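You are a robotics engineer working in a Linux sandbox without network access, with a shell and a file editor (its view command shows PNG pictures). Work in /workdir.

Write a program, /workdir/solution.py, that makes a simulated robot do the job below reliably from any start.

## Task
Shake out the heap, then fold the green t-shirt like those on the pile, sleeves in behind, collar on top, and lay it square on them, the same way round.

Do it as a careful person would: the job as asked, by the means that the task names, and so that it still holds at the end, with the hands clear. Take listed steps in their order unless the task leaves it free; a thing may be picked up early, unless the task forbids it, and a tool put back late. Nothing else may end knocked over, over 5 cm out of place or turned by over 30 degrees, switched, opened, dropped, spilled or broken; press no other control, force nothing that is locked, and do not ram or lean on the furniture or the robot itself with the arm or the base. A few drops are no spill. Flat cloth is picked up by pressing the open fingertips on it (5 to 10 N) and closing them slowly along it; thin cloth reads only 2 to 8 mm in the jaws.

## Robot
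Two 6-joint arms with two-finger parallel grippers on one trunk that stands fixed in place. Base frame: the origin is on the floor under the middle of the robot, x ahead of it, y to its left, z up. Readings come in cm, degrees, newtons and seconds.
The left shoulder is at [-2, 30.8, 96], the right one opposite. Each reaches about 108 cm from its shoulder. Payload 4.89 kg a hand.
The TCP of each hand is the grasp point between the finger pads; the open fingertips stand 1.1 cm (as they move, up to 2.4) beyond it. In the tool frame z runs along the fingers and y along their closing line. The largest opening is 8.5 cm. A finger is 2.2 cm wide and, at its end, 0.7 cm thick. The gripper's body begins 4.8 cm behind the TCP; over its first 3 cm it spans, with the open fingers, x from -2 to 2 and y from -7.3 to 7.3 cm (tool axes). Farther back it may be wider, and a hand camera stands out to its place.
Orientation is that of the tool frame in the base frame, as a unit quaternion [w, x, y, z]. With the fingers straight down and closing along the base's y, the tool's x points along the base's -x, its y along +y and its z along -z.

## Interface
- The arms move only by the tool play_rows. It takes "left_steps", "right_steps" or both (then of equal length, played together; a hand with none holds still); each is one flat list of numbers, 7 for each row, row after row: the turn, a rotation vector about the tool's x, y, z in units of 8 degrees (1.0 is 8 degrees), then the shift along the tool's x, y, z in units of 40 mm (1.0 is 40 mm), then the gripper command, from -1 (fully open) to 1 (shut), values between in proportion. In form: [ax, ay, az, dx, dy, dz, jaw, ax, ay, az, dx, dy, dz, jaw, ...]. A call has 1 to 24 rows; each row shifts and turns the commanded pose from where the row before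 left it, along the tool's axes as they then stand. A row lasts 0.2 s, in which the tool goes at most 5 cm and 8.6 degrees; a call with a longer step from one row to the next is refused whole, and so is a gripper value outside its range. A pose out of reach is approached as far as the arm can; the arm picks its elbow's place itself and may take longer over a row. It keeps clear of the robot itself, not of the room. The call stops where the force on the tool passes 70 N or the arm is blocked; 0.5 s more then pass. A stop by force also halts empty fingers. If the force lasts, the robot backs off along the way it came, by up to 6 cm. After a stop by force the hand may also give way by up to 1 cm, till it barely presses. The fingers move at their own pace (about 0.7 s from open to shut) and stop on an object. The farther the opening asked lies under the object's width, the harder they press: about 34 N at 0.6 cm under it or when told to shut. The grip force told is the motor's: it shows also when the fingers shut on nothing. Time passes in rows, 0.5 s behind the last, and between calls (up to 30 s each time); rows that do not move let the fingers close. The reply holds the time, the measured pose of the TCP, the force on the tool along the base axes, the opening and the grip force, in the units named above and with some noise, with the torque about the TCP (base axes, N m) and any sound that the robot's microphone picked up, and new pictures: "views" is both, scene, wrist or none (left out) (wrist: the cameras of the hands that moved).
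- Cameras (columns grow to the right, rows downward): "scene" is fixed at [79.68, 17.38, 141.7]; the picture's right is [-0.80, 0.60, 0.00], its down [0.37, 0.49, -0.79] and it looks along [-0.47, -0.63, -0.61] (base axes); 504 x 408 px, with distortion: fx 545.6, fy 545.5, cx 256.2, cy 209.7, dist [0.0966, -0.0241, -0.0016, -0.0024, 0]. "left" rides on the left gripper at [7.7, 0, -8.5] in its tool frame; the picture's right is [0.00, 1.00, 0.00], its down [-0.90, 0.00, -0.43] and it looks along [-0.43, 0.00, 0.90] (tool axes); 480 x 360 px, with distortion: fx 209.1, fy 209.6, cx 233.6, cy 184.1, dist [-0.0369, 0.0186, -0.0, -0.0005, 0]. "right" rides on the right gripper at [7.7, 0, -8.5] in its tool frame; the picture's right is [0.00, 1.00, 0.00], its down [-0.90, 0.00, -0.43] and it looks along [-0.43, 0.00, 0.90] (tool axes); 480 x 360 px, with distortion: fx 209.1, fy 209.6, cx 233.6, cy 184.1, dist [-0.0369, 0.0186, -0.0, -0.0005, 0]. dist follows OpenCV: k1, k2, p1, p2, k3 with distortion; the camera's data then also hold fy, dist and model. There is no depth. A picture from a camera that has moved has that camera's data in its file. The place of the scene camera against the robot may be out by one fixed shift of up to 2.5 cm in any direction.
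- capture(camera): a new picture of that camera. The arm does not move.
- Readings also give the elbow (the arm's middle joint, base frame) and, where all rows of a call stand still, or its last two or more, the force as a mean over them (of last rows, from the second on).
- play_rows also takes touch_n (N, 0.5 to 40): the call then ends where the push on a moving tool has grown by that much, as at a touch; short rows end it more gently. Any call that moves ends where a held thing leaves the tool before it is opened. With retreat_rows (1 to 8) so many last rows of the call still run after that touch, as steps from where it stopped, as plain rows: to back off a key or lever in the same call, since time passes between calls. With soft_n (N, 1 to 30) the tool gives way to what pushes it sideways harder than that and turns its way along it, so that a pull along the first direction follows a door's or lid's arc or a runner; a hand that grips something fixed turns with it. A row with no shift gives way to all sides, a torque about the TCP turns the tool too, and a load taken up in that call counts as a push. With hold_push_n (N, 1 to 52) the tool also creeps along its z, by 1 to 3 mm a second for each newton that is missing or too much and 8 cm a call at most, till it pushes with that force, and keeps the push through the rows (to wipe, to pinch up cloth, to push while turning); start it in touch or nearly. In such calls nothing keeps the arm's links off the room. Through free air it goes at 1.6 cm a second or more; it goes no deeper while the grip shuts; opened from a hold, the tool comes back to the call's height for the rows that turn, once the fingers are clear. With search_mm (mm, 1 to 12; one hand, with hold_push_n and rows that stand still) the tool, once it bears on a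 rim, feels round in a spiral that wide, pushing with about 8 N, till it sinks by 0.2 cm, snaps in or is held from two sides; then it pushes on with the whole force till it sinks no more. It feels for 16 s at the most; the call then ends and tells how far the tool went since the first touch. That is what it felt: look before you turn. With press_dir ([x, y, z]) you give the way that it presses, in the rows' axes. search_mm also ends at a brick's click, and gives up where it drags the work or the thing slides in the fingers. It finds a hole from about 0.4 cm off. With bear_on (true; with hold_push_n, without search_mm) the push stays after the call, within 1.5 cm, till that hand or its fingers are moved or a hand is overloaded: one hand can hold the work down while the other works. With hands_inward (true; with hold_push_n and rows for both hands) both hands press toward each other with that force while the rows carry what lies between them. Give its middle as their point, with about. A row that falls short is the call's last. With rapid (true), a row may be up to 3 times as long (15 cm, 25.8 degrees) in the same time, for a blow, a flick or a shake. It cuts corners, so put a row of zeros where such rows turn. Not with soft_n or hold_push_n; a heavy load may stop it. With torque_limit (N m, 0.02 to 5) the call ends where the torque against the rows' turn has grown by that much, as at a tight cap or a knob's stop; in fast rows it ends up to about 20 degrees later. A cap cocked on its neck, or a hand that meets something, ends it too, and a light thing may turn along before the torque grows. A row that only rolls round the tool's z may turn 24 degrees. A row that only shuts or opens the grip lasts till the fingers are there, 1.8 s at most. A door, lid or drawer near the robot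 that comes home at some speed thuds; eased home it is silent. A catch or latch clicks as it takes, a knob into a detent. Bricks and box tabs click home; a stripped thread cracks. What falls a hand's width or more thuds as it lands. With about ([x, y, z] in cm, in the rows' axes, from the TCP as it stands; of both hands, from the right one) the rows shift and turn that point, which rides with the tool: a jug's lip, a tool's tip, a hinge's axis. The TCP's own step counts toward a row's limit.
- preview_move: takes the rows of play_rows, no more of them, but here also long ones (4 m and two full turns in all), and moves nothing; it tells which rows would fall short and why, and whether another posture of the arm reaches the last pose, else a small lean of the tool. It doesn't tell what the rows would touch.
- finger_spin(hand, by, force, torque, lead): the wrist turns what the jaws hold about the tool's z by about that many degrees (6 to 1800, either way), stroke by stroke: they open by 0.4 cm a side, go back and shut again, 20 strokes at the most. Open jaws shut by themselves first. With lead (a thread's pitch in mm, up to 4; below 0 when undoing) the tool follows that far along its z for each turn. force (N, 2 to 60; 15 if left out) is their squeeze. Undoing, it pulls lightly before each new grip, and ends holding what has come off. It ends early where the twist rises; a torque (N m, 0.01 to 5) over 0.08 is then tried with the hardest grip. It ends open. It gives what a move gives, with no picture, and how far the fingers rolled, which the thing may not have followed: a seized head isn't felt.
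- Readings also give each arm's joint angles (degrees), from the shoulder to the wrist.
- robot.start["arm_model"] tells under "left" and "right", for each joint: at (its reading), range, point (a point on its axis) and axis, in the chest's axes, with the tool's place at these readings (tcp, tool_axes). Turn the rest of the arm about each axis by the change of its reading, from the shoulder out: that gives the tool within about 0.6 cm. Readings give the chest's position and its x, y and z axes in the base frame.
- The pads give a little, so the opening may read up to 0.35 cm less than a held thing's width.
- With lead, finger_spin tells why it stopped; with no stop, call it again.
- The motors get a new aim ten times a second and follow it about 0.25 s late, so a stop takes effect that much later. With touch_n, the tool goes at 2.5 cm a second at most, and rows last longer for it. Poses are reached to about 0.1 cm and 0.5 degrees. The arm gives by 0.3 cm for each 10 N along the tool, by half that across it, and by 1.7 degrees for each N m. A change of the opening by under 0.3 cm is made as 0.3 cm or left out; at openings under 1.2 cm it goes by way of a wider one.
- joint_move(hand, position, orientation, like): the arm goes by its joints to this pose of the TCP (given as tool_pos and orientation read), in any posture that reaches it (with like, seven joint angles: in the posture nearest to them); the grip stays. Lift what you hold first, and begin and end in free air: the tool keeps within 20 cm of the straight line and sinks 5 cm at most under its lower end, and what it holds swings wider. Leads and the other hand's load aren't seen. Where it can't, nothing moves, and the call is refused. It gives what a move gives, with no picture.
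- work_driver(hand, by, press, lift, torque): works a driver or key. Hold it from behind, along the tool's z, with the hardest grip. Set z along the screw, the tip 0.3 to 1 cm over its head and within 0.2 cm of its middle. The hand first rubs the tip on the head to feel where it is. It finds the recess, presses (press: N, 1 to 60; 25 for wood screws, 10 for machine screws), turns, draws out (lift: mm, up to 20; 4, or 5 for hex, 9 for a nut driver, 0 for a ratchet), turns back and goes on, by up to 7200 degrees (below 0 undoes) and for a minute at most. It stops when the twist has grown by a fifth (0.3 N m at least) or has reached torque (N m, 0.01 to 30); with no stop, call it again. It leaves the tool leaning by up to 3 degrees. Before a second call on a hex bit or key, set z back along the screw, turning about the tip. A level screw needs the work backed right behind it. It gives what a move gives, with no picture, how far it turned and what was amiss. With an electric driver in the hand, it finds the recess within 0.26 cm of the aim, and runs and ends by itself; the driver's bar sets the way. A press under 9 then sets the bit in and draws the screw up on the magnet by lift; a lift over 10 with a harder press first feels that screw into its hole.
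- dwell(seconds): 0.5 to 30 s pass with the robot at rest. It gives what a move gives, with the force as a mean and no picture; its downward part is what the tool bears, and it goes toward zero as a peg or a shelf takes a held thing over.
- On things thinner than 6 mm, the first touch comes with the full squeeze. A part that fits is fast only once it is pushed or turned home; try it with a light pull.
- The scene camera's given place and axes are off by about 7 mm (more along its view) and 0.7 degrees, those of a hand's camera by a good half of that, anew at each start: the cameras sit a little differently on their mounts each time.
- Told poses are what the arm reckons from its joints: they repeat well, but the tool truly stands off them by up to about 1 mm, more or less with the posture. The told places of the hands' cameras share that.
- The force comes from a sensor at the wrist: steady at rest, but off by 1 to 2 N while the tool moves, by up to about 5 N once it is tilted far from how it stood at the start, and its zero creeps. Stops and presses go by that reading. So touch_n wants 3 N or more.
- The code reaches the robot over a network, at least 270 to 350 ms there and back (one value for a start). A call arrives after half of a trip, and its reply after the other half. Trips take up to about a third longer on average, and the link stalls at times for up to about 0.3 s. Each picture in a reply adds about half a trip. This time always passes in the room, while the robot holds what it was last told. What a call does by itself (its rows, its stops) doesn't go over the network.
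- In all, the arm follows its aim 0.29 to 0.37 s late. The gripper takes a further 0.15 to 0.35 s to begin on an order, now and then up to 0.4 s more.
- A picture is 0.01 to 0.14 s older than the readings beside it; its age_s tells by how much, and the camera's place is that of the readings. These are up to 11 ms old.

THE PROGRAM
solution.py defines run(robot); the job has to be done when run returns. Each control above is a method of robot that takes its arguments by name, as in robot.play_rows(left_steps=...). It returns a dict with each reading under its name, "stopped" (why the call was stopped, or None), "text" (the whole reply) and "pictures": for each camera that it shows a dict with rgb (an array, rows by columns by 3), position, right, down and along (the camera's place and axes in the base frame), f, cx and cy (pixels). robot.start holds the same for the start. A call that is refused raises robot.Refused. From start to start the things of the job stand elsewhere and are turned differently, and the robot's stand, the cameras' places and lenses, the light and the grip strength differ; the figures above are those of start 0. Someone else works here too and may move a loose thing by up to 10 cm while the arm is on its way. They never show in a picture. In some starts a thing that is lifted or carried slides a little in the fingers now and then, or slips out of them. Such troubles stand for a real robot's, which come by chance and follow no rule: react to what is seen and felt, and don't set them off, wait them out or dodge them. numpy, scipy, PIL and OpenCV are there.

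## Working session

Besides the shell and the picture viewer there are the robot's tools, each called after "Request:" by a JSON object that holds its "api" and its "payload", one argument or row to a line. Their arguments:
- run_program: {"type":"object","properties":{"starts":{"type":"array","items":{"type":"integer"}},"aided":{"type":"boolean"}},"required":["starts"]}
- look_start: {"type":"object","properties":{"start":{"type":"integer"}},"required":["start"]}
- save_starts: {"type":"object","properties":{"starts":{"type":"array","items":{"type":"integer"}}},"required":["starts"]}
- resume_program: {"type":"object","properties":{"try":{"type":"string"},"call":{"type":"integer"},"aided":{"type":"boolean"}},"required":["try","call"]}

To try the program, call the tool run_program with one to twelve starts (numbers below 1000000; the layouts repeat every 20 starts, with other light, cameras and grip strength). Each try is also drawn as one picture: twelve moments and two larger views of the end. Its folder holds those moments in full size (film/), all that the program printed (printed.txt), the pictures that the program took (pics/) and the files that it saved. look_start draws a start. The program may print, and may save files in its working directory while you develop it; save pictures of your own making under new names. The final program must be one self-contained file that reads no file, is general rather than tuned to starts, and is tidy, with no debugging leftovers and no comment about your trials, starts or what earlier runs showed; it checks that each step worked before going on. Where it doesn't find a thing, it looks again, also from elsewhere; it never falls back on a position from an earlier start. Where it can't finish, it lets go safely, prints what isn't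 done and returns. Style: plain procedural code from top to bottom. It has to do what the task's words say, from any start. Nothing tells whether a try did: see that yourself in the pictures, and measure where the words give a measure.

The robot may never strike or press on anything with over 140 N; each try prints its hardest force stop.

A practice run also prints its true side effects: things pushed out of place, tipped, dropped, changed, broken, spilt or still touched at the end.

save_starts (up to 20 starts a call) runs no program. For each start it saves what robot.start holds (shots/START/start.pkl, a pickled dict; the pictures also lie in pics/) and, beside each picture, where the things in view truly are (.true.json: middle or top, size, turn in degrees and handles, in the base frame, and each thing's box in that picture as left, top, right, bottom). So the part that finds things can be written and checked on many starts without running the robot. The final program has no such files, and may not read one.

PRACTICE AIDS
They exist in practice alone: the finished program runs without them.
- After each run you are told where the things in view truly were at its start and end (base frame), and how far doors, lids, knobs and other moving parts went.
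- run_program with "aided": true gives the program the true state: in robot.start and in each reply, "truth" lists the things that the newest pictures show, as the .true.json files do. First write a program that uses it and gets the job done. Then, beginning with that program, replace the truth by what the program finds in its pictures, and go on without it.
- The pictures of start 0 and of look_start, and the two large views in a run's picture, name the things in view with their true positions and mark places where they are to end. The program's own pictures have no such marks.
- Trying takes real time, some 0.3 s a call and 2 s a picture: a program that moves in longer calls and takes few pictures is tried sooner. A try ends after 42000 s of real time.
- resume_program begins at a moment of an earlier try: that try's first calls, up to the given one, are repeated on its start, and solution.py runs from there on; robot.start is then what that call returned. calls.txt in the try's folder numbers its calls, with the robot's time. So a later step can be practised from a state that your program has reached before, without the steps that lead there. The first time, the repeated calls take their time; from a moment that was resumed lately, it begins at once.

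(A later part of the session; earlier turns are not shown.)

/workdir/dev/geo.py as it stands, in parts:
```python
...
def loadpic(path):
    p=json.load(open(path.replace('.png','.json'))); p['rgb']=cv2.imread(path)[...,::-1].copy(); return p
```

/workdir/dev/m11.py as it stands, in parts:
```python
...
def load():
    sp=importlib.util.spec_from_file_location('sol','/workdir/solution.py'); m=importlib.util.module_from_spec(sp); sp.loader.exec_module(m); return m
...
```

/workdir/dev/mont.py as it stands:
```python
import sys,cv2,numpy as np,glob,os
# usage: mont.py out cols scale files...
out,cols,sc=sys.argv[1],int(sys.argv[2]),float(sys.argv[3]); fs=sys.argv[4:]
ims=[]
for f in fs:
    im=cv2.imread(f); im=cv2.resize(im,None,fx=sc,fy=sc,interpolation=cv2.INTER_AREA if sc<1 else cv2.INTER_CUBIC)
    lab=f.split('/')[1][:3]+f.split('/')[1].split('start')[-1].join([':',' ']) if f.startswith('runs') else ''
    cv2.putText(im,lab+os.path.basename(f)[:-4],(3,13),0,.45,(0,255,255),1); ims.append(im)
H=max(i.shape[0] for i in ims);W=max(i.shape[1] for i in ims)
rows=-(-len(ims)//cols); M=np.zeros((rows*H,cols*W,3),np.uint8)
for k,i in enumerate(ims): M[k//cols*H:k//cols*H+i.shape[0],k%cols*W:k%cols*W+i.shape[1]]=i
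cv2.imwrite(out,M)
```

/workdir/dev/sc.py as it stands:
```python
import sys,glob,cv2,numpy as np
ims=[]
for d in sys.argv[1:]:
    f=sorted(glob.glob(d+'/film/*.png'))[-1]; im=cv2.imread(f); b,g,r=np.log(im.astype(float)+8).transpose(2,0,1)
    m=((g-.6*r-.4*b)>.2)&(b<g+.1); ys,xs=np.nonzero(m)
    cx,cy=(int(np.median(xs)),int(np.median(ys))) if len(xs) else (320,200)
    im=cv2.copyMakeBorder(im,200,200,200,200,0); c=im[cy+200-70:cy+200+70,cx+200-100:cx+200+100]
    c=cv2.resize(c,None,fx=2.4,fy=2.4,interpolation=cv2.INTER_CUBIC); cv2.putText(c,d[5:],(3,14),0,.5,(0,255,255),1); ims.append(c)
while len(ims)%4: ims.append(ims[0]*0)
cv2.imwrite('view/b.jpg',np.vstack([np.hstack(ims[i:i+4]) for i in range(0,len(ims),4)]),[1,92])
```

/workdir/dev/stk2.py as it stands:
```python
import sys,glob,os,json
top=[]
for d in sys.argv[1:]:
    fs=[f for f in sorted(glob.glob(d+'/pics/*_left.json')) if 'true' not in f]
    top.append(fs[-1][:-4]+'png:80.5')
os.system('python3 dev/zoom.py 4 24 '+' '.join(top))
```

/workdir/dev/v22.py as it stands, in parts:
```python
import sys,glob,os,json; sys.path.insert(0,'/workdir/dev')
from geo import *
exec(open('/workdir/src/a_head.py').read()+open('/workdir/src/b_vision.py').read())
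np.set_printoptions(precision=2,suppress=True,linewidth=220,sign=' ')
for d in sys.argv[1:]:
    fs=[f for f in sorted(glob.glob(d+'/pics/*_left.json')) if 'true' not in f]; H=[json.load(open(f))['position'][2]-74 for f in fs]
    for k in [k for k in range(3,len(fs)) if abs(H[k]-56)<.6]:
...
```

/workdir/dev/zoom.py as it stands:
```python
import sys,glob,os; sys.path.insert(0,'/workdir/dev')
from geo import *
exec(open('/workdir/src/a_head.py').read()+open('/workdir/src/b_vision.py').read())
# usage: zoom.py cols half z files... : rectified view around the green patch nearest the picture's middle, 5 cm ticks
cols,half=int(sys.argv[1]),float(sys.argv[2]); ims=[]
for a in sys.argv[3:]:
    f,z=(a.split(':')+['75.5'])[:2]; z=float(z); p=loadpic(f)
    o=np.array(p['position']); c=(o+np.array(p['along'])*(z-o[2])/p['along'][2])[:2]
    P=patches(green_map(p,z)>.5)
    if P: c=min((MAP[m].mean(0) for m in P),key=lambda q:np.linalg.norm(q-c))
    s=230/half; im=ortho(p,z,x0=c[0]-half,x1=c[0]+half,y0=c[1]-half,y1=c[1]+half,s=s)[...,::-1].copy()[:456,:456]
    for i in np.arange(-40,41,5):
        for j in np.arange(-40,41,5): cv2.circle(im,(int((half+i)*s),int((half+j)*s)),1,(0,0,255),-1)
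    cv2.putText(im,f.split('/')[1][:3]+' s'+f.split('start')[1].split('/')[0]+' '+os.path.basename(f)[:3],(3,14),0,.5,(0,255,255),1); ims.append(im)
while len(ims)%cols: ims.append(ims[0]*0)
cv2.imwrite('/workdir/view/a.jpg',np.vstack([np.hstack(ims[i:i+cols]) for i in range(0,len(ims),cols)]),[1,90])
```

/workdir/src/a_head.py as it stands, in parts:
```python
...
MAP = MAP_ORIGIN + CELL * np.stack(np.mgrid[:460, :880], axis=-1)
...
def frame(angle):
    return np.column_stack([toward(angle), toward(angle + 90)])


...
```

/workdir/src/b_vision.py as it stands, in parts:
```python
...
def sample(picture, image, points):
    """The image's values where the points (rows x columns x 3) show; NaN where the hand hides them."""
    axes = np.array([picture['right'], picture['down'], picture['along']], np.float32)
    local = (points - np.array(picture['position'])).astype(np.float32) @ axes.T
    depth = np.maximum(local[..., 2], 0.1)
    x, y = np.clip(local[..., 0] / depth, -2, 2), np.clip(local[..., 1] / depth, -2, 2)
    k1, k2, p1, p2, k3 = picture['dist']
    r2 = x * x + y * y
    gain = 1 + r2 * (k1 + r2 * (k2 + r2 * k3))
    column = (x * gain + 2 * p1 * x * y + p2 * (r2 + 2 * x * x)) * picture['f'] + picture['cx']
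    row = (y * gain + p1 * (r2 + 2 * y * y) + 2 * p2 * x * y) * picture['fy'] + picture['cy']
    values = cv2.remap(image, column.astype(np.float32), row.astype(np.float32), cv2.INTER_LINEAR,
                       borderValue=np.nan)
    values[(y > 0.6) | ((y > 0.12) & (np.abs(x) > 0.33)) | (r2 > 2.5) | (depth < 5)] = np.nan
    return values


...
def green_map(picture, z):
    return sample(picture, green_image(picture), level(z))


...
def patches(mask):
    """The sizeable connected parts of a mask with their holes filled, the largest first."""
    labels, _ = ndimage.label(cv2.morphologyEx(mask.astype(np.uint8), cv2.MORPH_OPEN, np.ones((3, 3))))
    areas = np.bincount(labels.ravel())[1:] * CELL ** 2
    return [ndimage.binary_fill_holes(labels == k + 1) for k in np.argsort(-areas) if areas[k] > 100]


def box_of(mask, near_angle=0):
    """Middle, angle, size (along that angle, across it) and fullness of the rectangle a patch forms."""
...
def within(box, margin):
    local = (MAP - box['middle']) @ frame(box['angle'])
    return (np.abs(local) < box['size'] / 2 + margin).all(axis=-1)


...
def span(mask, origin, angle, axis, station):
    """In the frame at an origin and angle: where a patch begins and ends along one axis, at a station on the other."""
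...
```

```bash
cd /workdir && cat > dev/v11.py <<'EOF'
import sys,glob,os,re,json,ast; sys.path.insert(0,'/workdir/dev')
from geo import *
exec(open('/workdir/src/a_head.py').read()+open('/workdir/src/b_vision.py').read())
np.set_printoptions(precision=1,suppress=True,linewidth=200,sign=' ')
ims=[]
for d in sys.argv[1:]:
    fs=[f for f in sorted(glob.glob(d+'/pics/*_left.json')) if 'true' not in f]; H=[json.load(open(f))['position'][2]-74 for f in fs]
    ks=[k for k in range(len(fs)) if abs(H[k]-56)<.6]
    k=ks[-1]; top=78.8
    p=loadpic(fs[k-1][:-4]+'png'); o=np.array(p['position'][:2])
    m=min(patches(green_map(p,top-1)>.5),key=lambda m:np.linalg.norm(MAP[m].mean(0)-o)); b=box_of(m,-90)
    q=loadpic(fs[k][:-4]+'png'); z=top+2; s=patches((green_map(q,z-1)>.5)&within(b,15))[0]
    vs=(-13,-12,-11,-9,-6,-3,0,3,6,9,11,12,13)
    print(d,fs[k-1][-14:],fs[k][-14:],np.round(p['position'],1),np.round(q['position'],1),b)
    print(' pile fold',np.array([-span(m,b['middle'],b['angle'],0,v)[0] for v in vs]))
    print(' new  fold',np.array([-span(s,b['middle'],b['angle'],0,v)[0] for v in vs]))
    print(' new box',box_of(s,-90))
    im=np.full((600,600,3),255,np.uint8)
    for mm,c in ((m,(255,0,0)),(s,(0,0,255))):
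        cs,_=cv2.findContours(mm.astype(np.uint8),cv2.RETR_EXTERNAL,cv2.CHAIN_APPROX_NONE); c0=max(cs,key=len)[:,0]
        uv=(MAP[c0[:,1],c0[:,0]]-b['middle'])@frame(b['angle'])
        cv2.polylines(im,[np.int32(np.c_[300+uv[:,1]*12,300-uv[:,0]*12])],True,c,1)
    for i in range(-20,21,5):
        for j in range(-20,21,5): cv2.circle(im,(300+12*i,300+12*j),1,(0,0,0),-1)
    cv2.putText(im,d[5:],(3,14),0,.5,(0,0,0),1); ims.append(im)
while len(ims)%3: ims.append(ims[0]*0+255)
cv2.imwrite('view/c.png',np.vstack([np.hstack(ims[i:i+3]) for i in range(0,len(ims),3)]))
EOF
python3 dev/v11.py runs/038_start2272 runs/038_start2207 runs/038_start2100; cat runs/038_start2143/printed.txt; for d in runs/038_* runs/037_* runs/036_*; do echo $d $(stat -c %y $d/solution.py | cut -c9-19) $(stat -c %y $d/pics/000_left.png | cut -c9-19) $(stat -c %y $d/film.png | cut -c9-19) $(wc -l < $d/calls.txt); done; ls runs/038_start2143/pics/*.png | xargs -n1 basename | tr '\n' ' '
```

```text
runs/038_start2272 /124_left.json /142_left.json [  52.1   42.5  127.9] [  52.6   43.3  129.9] {'middle': array([ 52.7,  43.2]), 'angle': np.float64(-88.0855438286533), 'size': array([ 34.3,  27.2]), 'fullness': np.float64(0.9870769316447763)}
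 pile fold [ 17.   17.   16.9  17.1  17.3  17.2  17.3  17.2  17.1  17.   16.7  16.7  16.6]
 new  fold [ 16.7  17.2  17.2  17.1  17.3  17.6  17.8  18.4  18.8  19.5  19.5  19.4  19.4]
 new box {'middle': array([ 53.1,  44.1]), 'angle': np.float64(-87.71617072162137), 'size': array([ 35.8,  28.3]), 'fullness': np.float64(0.9583581343173302)}
runs/038_start2207 /118_left.json /136_left.json [  51.9   43.   127.9] [  52.    43.8  129.9] {'middle': array([ 52. ,  43.7]), 'angle': np.float64(-89.12066470162604), 'size': array([ 34.4,  27.4]), 'fullness': np.float64(0.986993615027597)}
 pile fold [ 17.   17.   17.   17.2  17.2  17.4  17.4  17.3  17.   17.   16.9  16.9  16.7]
 new  fold [ 17.   17.3  17.5  17.7  17.5  17.2  17.1  17.3  17.5  17.7  17.7  17.7  17.4]
 new box {'middle': array([ 53.1,  43.6]), 'angle': np.float64(-89.60024524815013), 'size': array([ 35. ,  28.5]), 'fullness': np.float64(0.9824494073730331)}
runs/038_start2100 /123_left.json /141_left.json [  51.9   42.2  127.9] [  52.4   42.5  129.9] {'middle': array([ 52.5,  42.5]), 'angle': np.float64(-88.16440880473682), 'size': array([ 34.3,  27.3]), 'fullness': np.float64(0.9834469268349562)}
 pile fold [ 16.9  17.1  17.1  17.1  17.2  17.3  17.3  17.2  17.1  16.7  16.7  16.6  16.4]
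 new  fold [ 18.1  18.1  18.1  18.1  18.   17.6  17.8  18.1  18.3  18.5  18.2  17.9  17.6]
 new box {'middle': array([ 52.7,  42.9]), 'angle': np.float64(-88.23697681652908), 'size': array([ 35.2,  29. ]), 'fullness': np.float64(0.9773016388569904)}
The shirt is not folded neatly on the pile: the shirt has not fallen open.
runs/038_start2100 04 00:00:57 01 00:00:00 01 00:00:00 124
runs/038_start2121 04 00:00:38 01 00:00:00 01 00:00:00 124
runs/038_start2143 04 00:00:57 01 00:00:00 01 00:00:00 521
runs/038_start2165 04 00:00:57 01 00:00:00 01 00:00:00 115
runs/038_start2186 04 00:00:38 01 00:00:00 01 00:00:00 130
runs/038_start2207 04 00:00:56 01 00:00:00 01 00:00:00 118
runs/038_start2229 04 00:00:56 01 00:00:00 01 00:00:00 122
runs/038_start2251 04 00:00:38 01 00:00:00 01 00:00:00 119
runs/038_start2272 04 00:00:38 01 00:00:00 01 00:00:00 129
runs/038_start2293 04 00:00:38 01 00:00:00 01 00:00:00 123
runs/038_start2316 04 00:00:56 01 00:00:00 01 00:00:00 125
runs/038_start2338 04 00:00:38 01 00:00:00 01 00:00:00 123
runs/037_start1146 03 22:08:21 01 00:00:00 01 00:00:00 180
runs/037_start1238 03 22:08:06 01 00:00:00 01 00:00:00 177
runs/037_start1271 03 22:08:21 01 00:00:00 01 00:00:00 177
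runs/037_start1400 03 22:08:22 01 00:00:00 01 00:00:00 181
runs/037_start1700 03 22:08:22 01 00:00:00 01 00:00:00 179
runs/037_start1724 03 22:08:07 01 00:00:00 01 00:00:00 171
runs/037_start1747 03 22:08:07 01 00:00:00 01 00:00:00 176
runs/037_start1772 03 22:08:22 01 00:00:00 01 00:00:00 179
runs/037_start1863 03 22:08:07 01 00:00:00 01 00:00:00 182
runs/037_start1913 03 22:08:06 01 00:00:00 01 00:00:00 179
runs/037_start1925 03 22:08:22 01 00:00:00 01 00:00:00 172
runs/037_start885 03 22:08:07 01 00:00:00 01 00:00:00 178
runs/036_start1700 03 19:59:29 01 00:00:00 01 00:00:00 127
runs/036_start1724 03 19:59:14 01 00:00:00 01 00:00:00 126
runs/036_start1747 03 19:59:15 01 00:00:00 01 00:00:00 115
runs/036_start1772 03 19:59:16 01 00:00:00 01 00:00:00 122
runs/036_start1794 03 19:59:30 01 00:00:00 01 00:00:00 121
runs/036_start1815 03 19:59:28 01 00:00:00 01 00:00:00 123
runs/036_start1837 03 19:59:28 01 00:00:00 01 00:00:00 316
runs/036_start1859 03 19:59:15 01 00:00:00 01 00:00:00 121
runs/036_start1863 03 19:59:13 01 00:00:00 01 00:00:00 124
runs/036_start1897 03 19:59:13 01 00:00:00 01 00:00:00 133
runs/036_start1913 03 19:59:29 01 00:00:00 01 00:00:00 121
runs/036_start1925 03 19:59:28 01 00:00:00 01 00:00:00 116
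000_left.png 000_right.png 000_scene.png 002_left.png 003_right.png 006_left.png 007_right.png 017_left.png 030_left.png 039_left.png 049_left.png 052_left.png 054_left.png 065_right.png 067_right.png 069_right.png 081_left.png 096_left.png 115_left.png 117_left.png 124_left.png 142_left.png 144_left.png 148_left.png 150_left.png 152_left.png 166_left.png 169_left.png 176_left.png 178_left.png 180_left.png 189_right.png 191_right.png 193_right.png 203_left.png 212_left.png 214_left.png 216_left.png 219_left.png 227_right.png 230_right.png 232_right.png 239_right.png 241_right.png 243_right.png 253_left.png 262_left.png 264_left.png 266_left.png 269_left.png 279_right.png 281_right.png 284_right.png 293_left.png 302_left.png 304_left.png 306_left.png 308_left.png 317_right.png 319_right.png 321_right.png 330_left.png 339_left.png 341_left.png 343_left.png 345_left.png 354_right.png 356_right.png 358_right.png 368_left.png 376_left.png 378_left.png 380_left.png 383_left.png 393_right.png 395_right.png 397_right.png 409_left.png 417_left.png 419_left.png 421_left.png 424_left.png 432_right.png 434_right.png 436_right.png 445_left.png 454_left.png 456_left.png 458_left.png 460_left.png 468_right.png 471_right.png 473_right.png 482_left.png 490_left.png 493_left.png 495_left.png 497_left.png 505_right.png 507_right.png 509_right.png 519_left.png 527_left.png 529_left.png 531_left.png 533_left.png 541_right.png 543_right.png 546_right.png 555_left.png 569_left.png 575_left.png 581_left.png 
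```

View /workdir/runs/038_start2143/film.png

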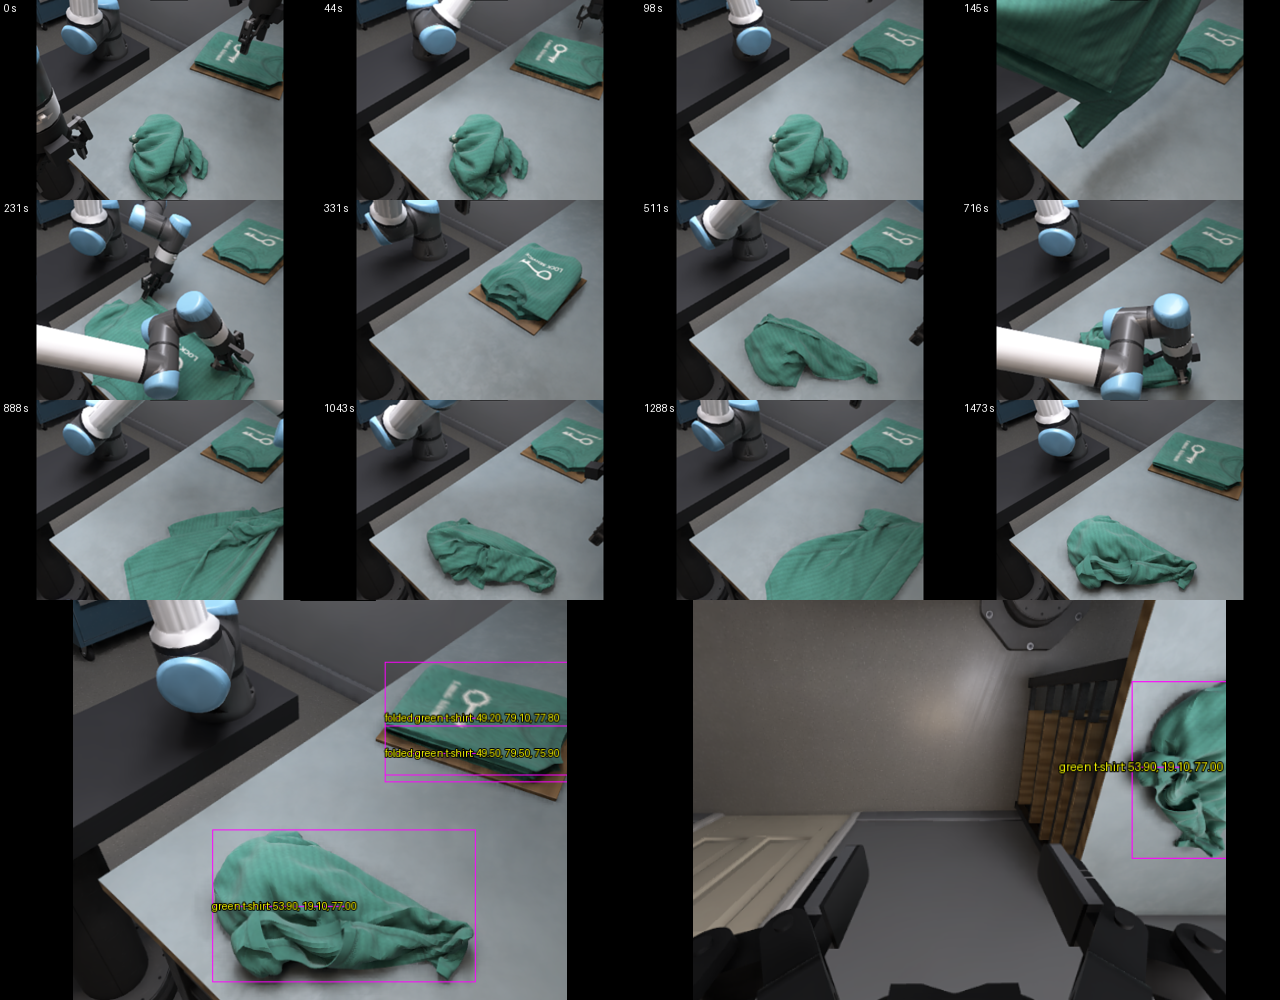

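```bash
cd /workdir && P=runs/038_start2143/pics && Q=runs/038_start2272/pics && python3 dev/mont.py view/b.jpg 4 1 $P/081_left.png $P/096_left.png $P/115_left.png $P/117_left.png $P/124_left.png $P/142_left.png $P/144_left.png $P/148_left.png $P/178_left.png $P/203_left.png $P/253_left.png $P/293_left.png $Q/124_left.png $Q/142_left.png $Q/154_left.png $Q/164_left.png; wc -l solution.py; sed -n 100,125p runs/038_start2143/calls.txt | cut -c1-220
```

```text
1139 solution.py
100 297.0 s dwell
101 301.8 s play_rows
102 303.5 s play_rows
103 308.3 s play_rows
104 310.0 s play_rows
105 311.6 s play_rows
106 313.4 s play_rows
107 318.8 s play_rows
108 322.2 s play_rows
109 322.6 s capture
110 324.3 s play_rows
111 324.6 s capture
112 327.0 s play_rows
113 330.5 s play_rows
114 330.8 s capture
115 332.2 s play_rows
116 332.5 s capture
117 336.4 s play_rows
118 336.7 s capture
119 341.1 s play_rows
120 346.5 s play_rows
121 348.0 s play_rows
122 349.7 s play_rows
123 361.6 s play_rows
124 367.4 s play_rows
125 371.9 s play_rows
```

View /workdir/view/b.jpg

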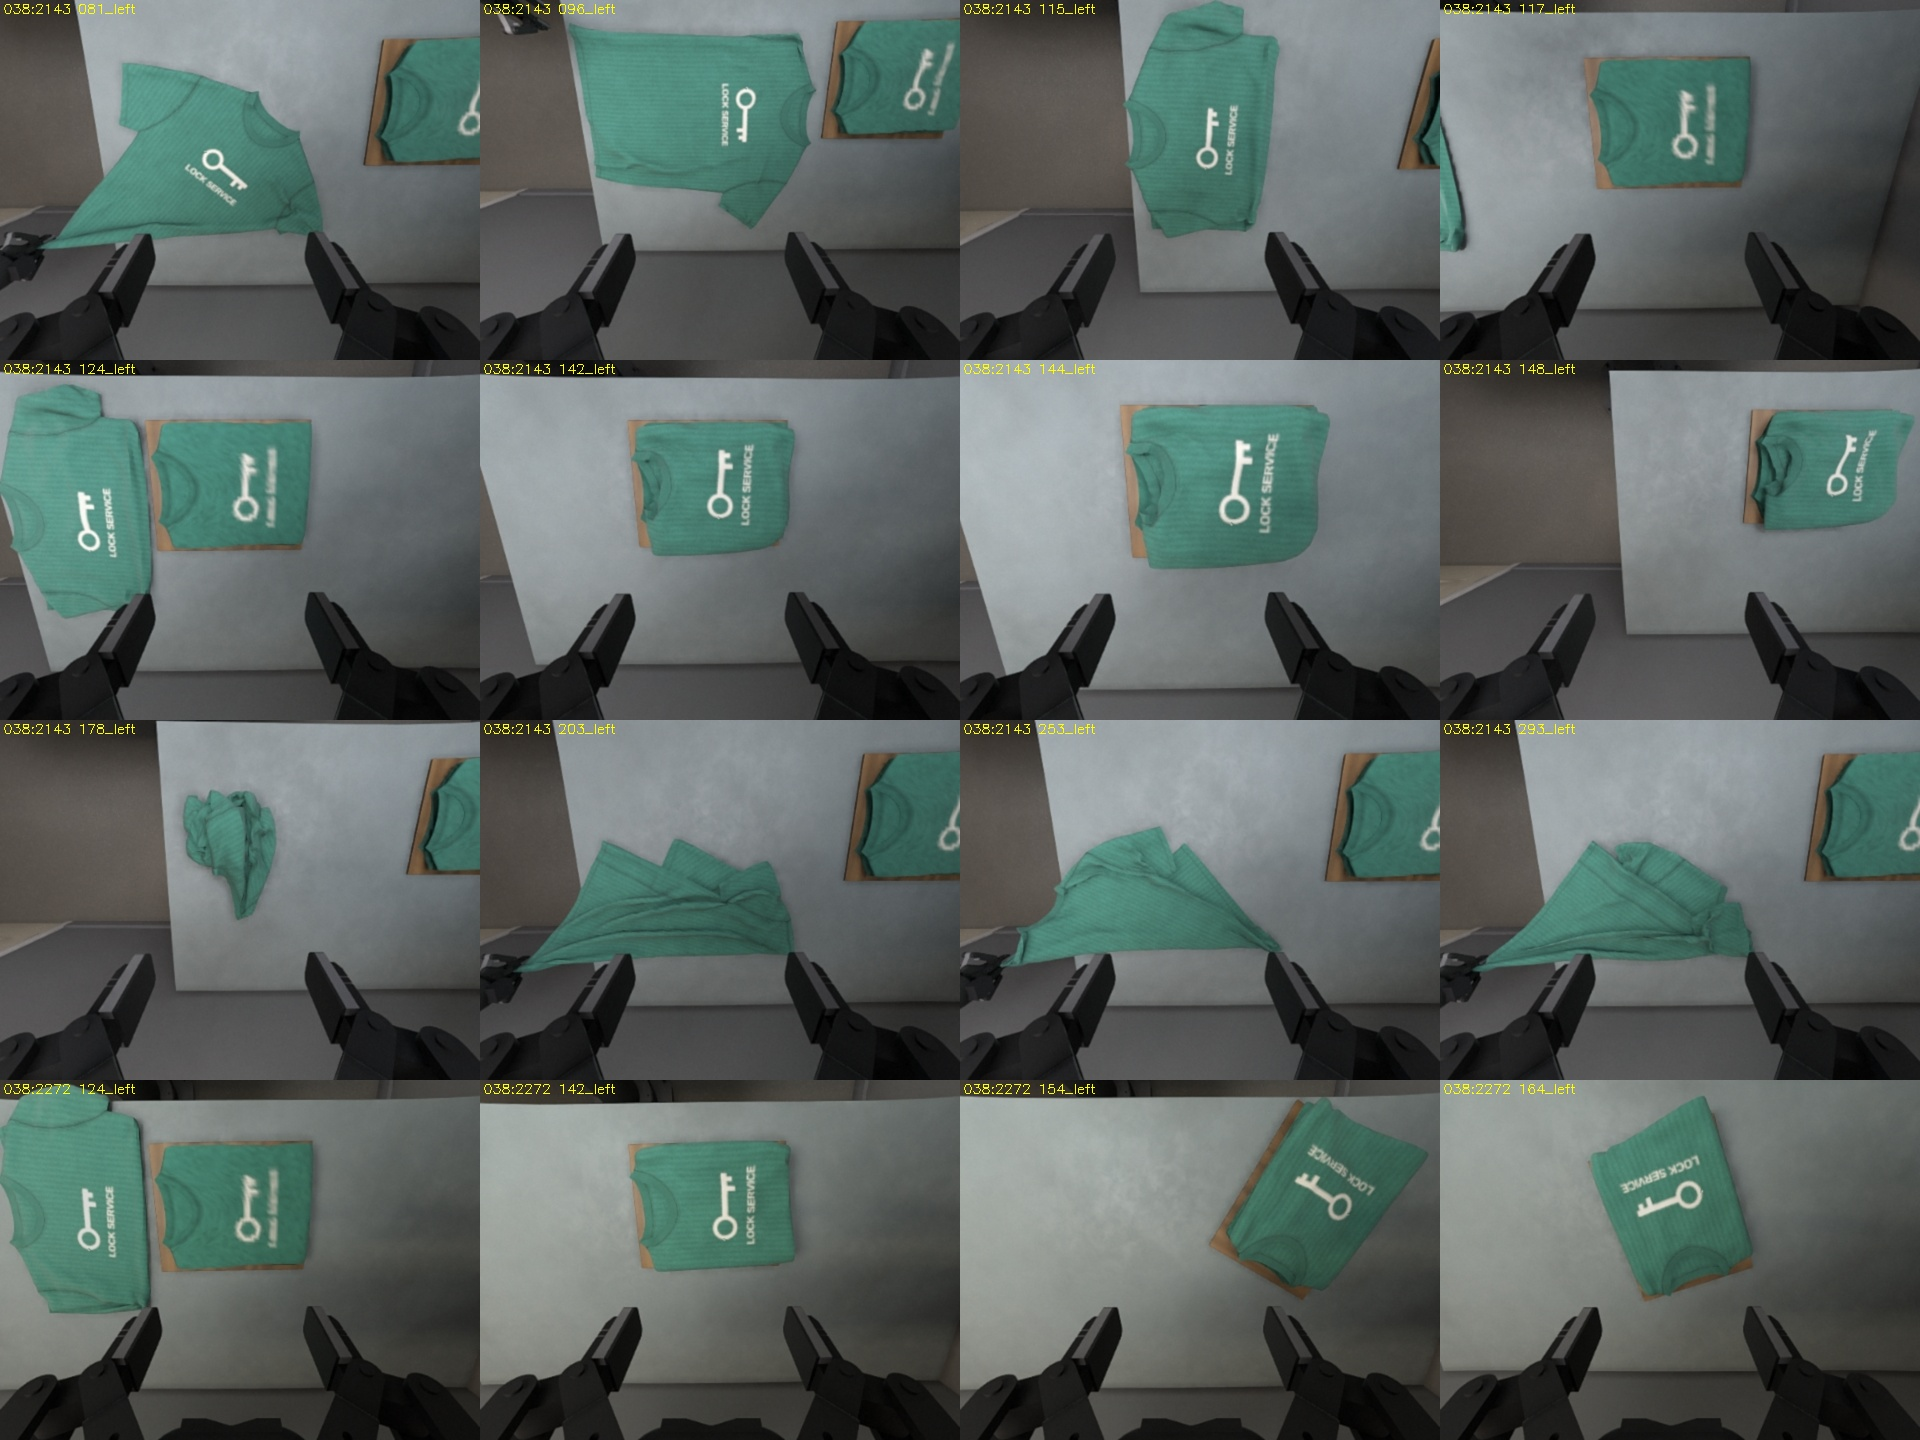

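View /workdir/view/c.png

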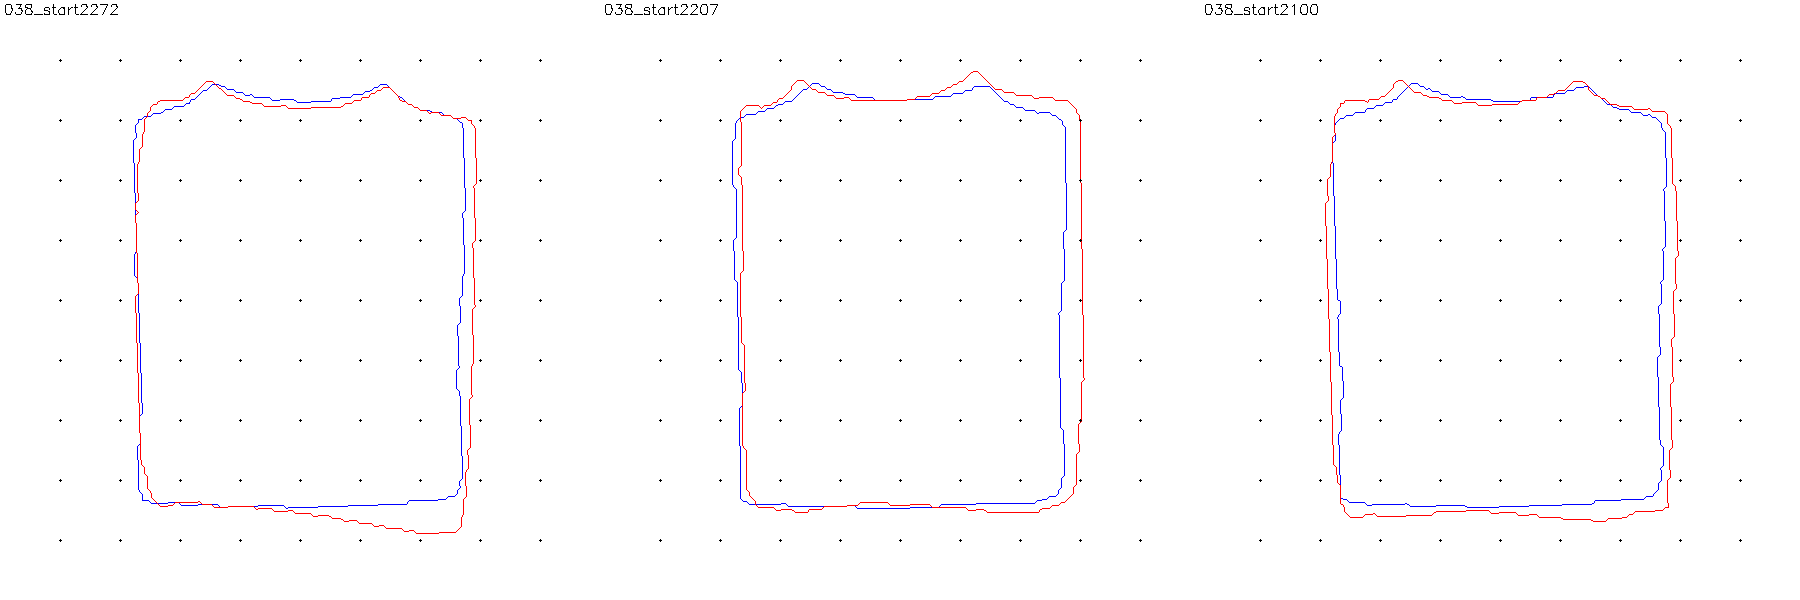

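Request:
{"api": "run_program", "payload": {
  "starts": [2402,2424,2448]
}}

```text
start 2402: the program ran to its end; ended at 387 s after 124 calls; force stops 0; side effects: none; picture: runs/039_start2402/film.png
truly, at the start (base frame, cm): green t-shirt middle [74.8, -9.2, 78.1], its own corners (two of the hem, then the upper outer ends) [[88.0, -9.1, 74.3], [73.2, -11.6, 74.2], [84.3, 1.5, 74.1], [83.4, -15.8, 74.1]], the middle of its top edge [61.7, -6.8, 74.8], 13% lying open; folded green t-shirt middle [62.9, 55.9, 77.8], turned -103.0 degrees; folded green t-shirt middle [63.3, 56.2, 75.9], turned -104.0 degrees; shirt board middle [63.4, 56.0, 74.4], turned -104.0 degrees
truly, at the end (base frame, cm): green t-shirt middle [61.9, 55.8, 80.0], its own corners (two of the hem, then the upper outer ends) [[74.5, 54.2, 79.0], [71.9, 46.5, 80.0], [69.6, 59.5, 79.8], [67.8, 50.9, 78.9]], the middle of its top edge [79.8, 51.9, 79.0], 29% lying open

start 2424: the program ran to its end; ended at 366 s after 117 calls; force stops 0; side effects: none; picture: runs/039_start2424/film.png
truly, at the start (base frame, cm): green t-shirt middle [71.1, -4.3, 78.1], its own corners (two of the hem, then the upper outer ends) [[84.3, -4.0, 74.3], [69.6, -6.8, 74.2], [80.4, 6.6, 74.2], [79.8, -10.7, 74.1]], the middle of its top edge [58.0, -2.2, 74.8], 13% lying open
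truly, at the end (base frame, cm): green t-shirt middle [53.5, 51.3, 80.2], its own corners (two of the hem, then the upper outer ends) [[66.1, 47.7, 79.0], [62.4, 39.0, 79.6], [57.8, 53.2, 80.5], [59.5, 45.8, 78.9]], the middle of its top edge [71.1, 47.7, 79.0], 28% lying open; folded green t-shirt middle [54.2, 51.2, 77.8], turned -100.0 degrees; folded green t-shirt middle [54.6, 51.5, 75.9], turned -102.0 degrees; shirt board middle [54.7, 51.3, 74.4], turned -101.0 degrees

start 2448: the program ran to its end; ended at 366 s after 122 calls; force stops 0; side effects: none; picture: runs/039_start2448/film.png
truly, at the start (base frame, cm): green t-shirt middle [71.4, 9.3, 78.1], its own corners (two of the hem, then the upper outer ends) [[84.5, 7.7, 74.3], [69.6, 7.0, 74.2], [82.3, 18.6, 74.1], [79.1, 1.7, 74.1]], the middle of its top edge [58.8, 13.3, 74.7], 13% lying open
truly, at the end (base frame, cm): green t-shirt middle [52.6, 64.9, 80.0], its own corners (two of the hem, then the upper outer ends) [[64.4, 64.3, 79.0], [63.4, 55.3, 80.2], [59.4, 67.2, 79.8], [57.8, 59.2, 78.9]], the middle of its top edge [70.9, 62.6, 79.0], 29% lying open; shirt board middle [54.9, 64.8, 74.4], turned -97.0 degrees
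```

```bash
cd /workdir; cat runs/039_*/printed.txt; python3 dev/v10.py runs/039_*; python3 dev/stk2.py runs/039_*; python3 dev/v11.py runs/039_* | grep -v '^runs'
```

```text
039_start2402  near [-0.7 -0.2 -0.2 -0.5 -0.5] far [ 0.7  1.8  1.8  1.2  1.3] fold [ 0.2  0.5  1.2] top [ 0.7 -0.3  1.5] neck [ 0.5 -0.1] pile w 26.8
039_start2424  near [-0.2  0.7  0.5  0.2 -0. ] far [-0.5  0.2  0.7  0.5  0.7] fold [ 0.2 -0.5 -0.5] top [ 0.5  0.7  2.5] neck [ 0.8 -0.7] pile w 27.3
039_start2448  near [ 0.5  1.2  0.7  0.7  0.5] far [ 0.7  1.2  0.5  0.2  0.2] fold [ 0.5  0.2  1.3] top [ 0.5  0.2  1. ] neck [ 0.3 -0.4] pile w 27.3
mean           near [-0.2  0.6  0.3  0.2 -0. ] far [ 0.3  1.1  1.   0.7  0.8] fold [ 0.3  0.1  0.7] top [ 0.6  0.2  1.7] neck [ 0.5 -0.4]
sd             near [ 0.5  0.6  0.4  0.5  0.4] far [ 0.6  0.6  0.5  0.4  0.4] fold [ 0.1  0.4  0.8] top [ 0.1  0.4  0.6] neck [ 0.2  0.3]
max            near [ 0.5  1.2  0.7  0.7  0.5] far [ 0.7  1.8  1.8  1.2  1.3] fold [ 0.5  0.5  1.3] top [ 0.7  0.7  2.5] neck [ 0.8 -0.1]
pile [ 13.4  13.3  13.7  13.9  14.   13.7  13.2  13.6  13.7  13.8  17.1  17.3  16.8  16.2  16.7  16. ]
 pile fold [ 16.8  16.8  17.   17.   17.1  17.   17.2  17.1  17.   16.7  16.6  16.6  16.3]
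 new  fold [ 16.8  17.   17.2  17.7  17.6  17.5  17.7  17.6  18.   18.2  17.9  17.1  16.8]
 new box {'middle': array([ 53.3,  42.4]), 'angle': np.float64(-88.26355284303423), 'size': array([ 34.9,  28.4]), 'fullness': np.float64(0.9726351134445749)}
 pile fold [ 16.9  17.2  17.2  17.3  17.3  17.4  17.4  17.3  17.2  16.9  16.8  16.8  16.8]
 new  fold [ 17.4  17.4  17.4  17.1  16.8  16.7  16.9  16.8  16.9  17.1  16.3  16.   16. ]
 new box {'middle': array([ 52.7,  43.3]), 'angle': np.float64(-86.45565123322594), 'size': array([ 35.7,  28.6]), 'fullness': np.float64(0.954540718318566)}
 pile fold [ 17.1  17.1  17.1  17.3  17.2  17.4  17.3  17.2  17.2  16.8  16.8  16.8  16.5]
 new  fold [ 17.6  17.6  17.6  17.3  17.   17.4  17.6  17.7  17.9  18.1  18.1  18.   17.2]
 new box {'middle': array([ 52.6,  46.1]), 'angle': np.float64(-89.87675165388849), 'size': array([ 35.5,  29. ]), 'fullness': np.float64(0.9736080883485425)}
```

View /workdir/view/a.jpg

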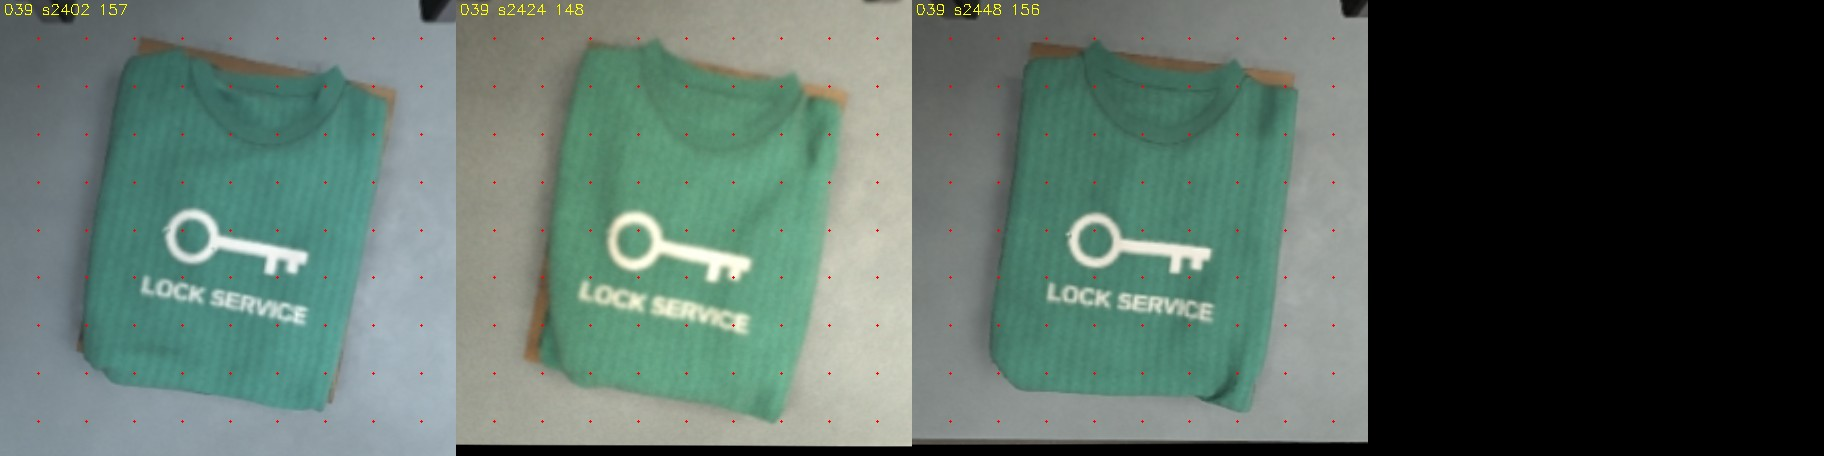

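```bash
cd /workdir && python3 dev/sc.py $(ls -d runs/038_* | grep -v 2143) runs/039_*; cmp solution.py runs/039_start2402/solution.py && echo same; grep -nE "open\(|imwrite|pickle|truth|\.save" solution.py; grep -n "print(" solution.py
```

```text
same
1051:                print(f'The {hand} hand did not get clear: {trouble}.')
1128:        print(f'Nothing is done: {trouble}.')
1136:        print(f'The shirt is not folded neatly on the pile: {trouble}.')
1139:        print(f'The pile is not back where it stood: {trouble}.')
```

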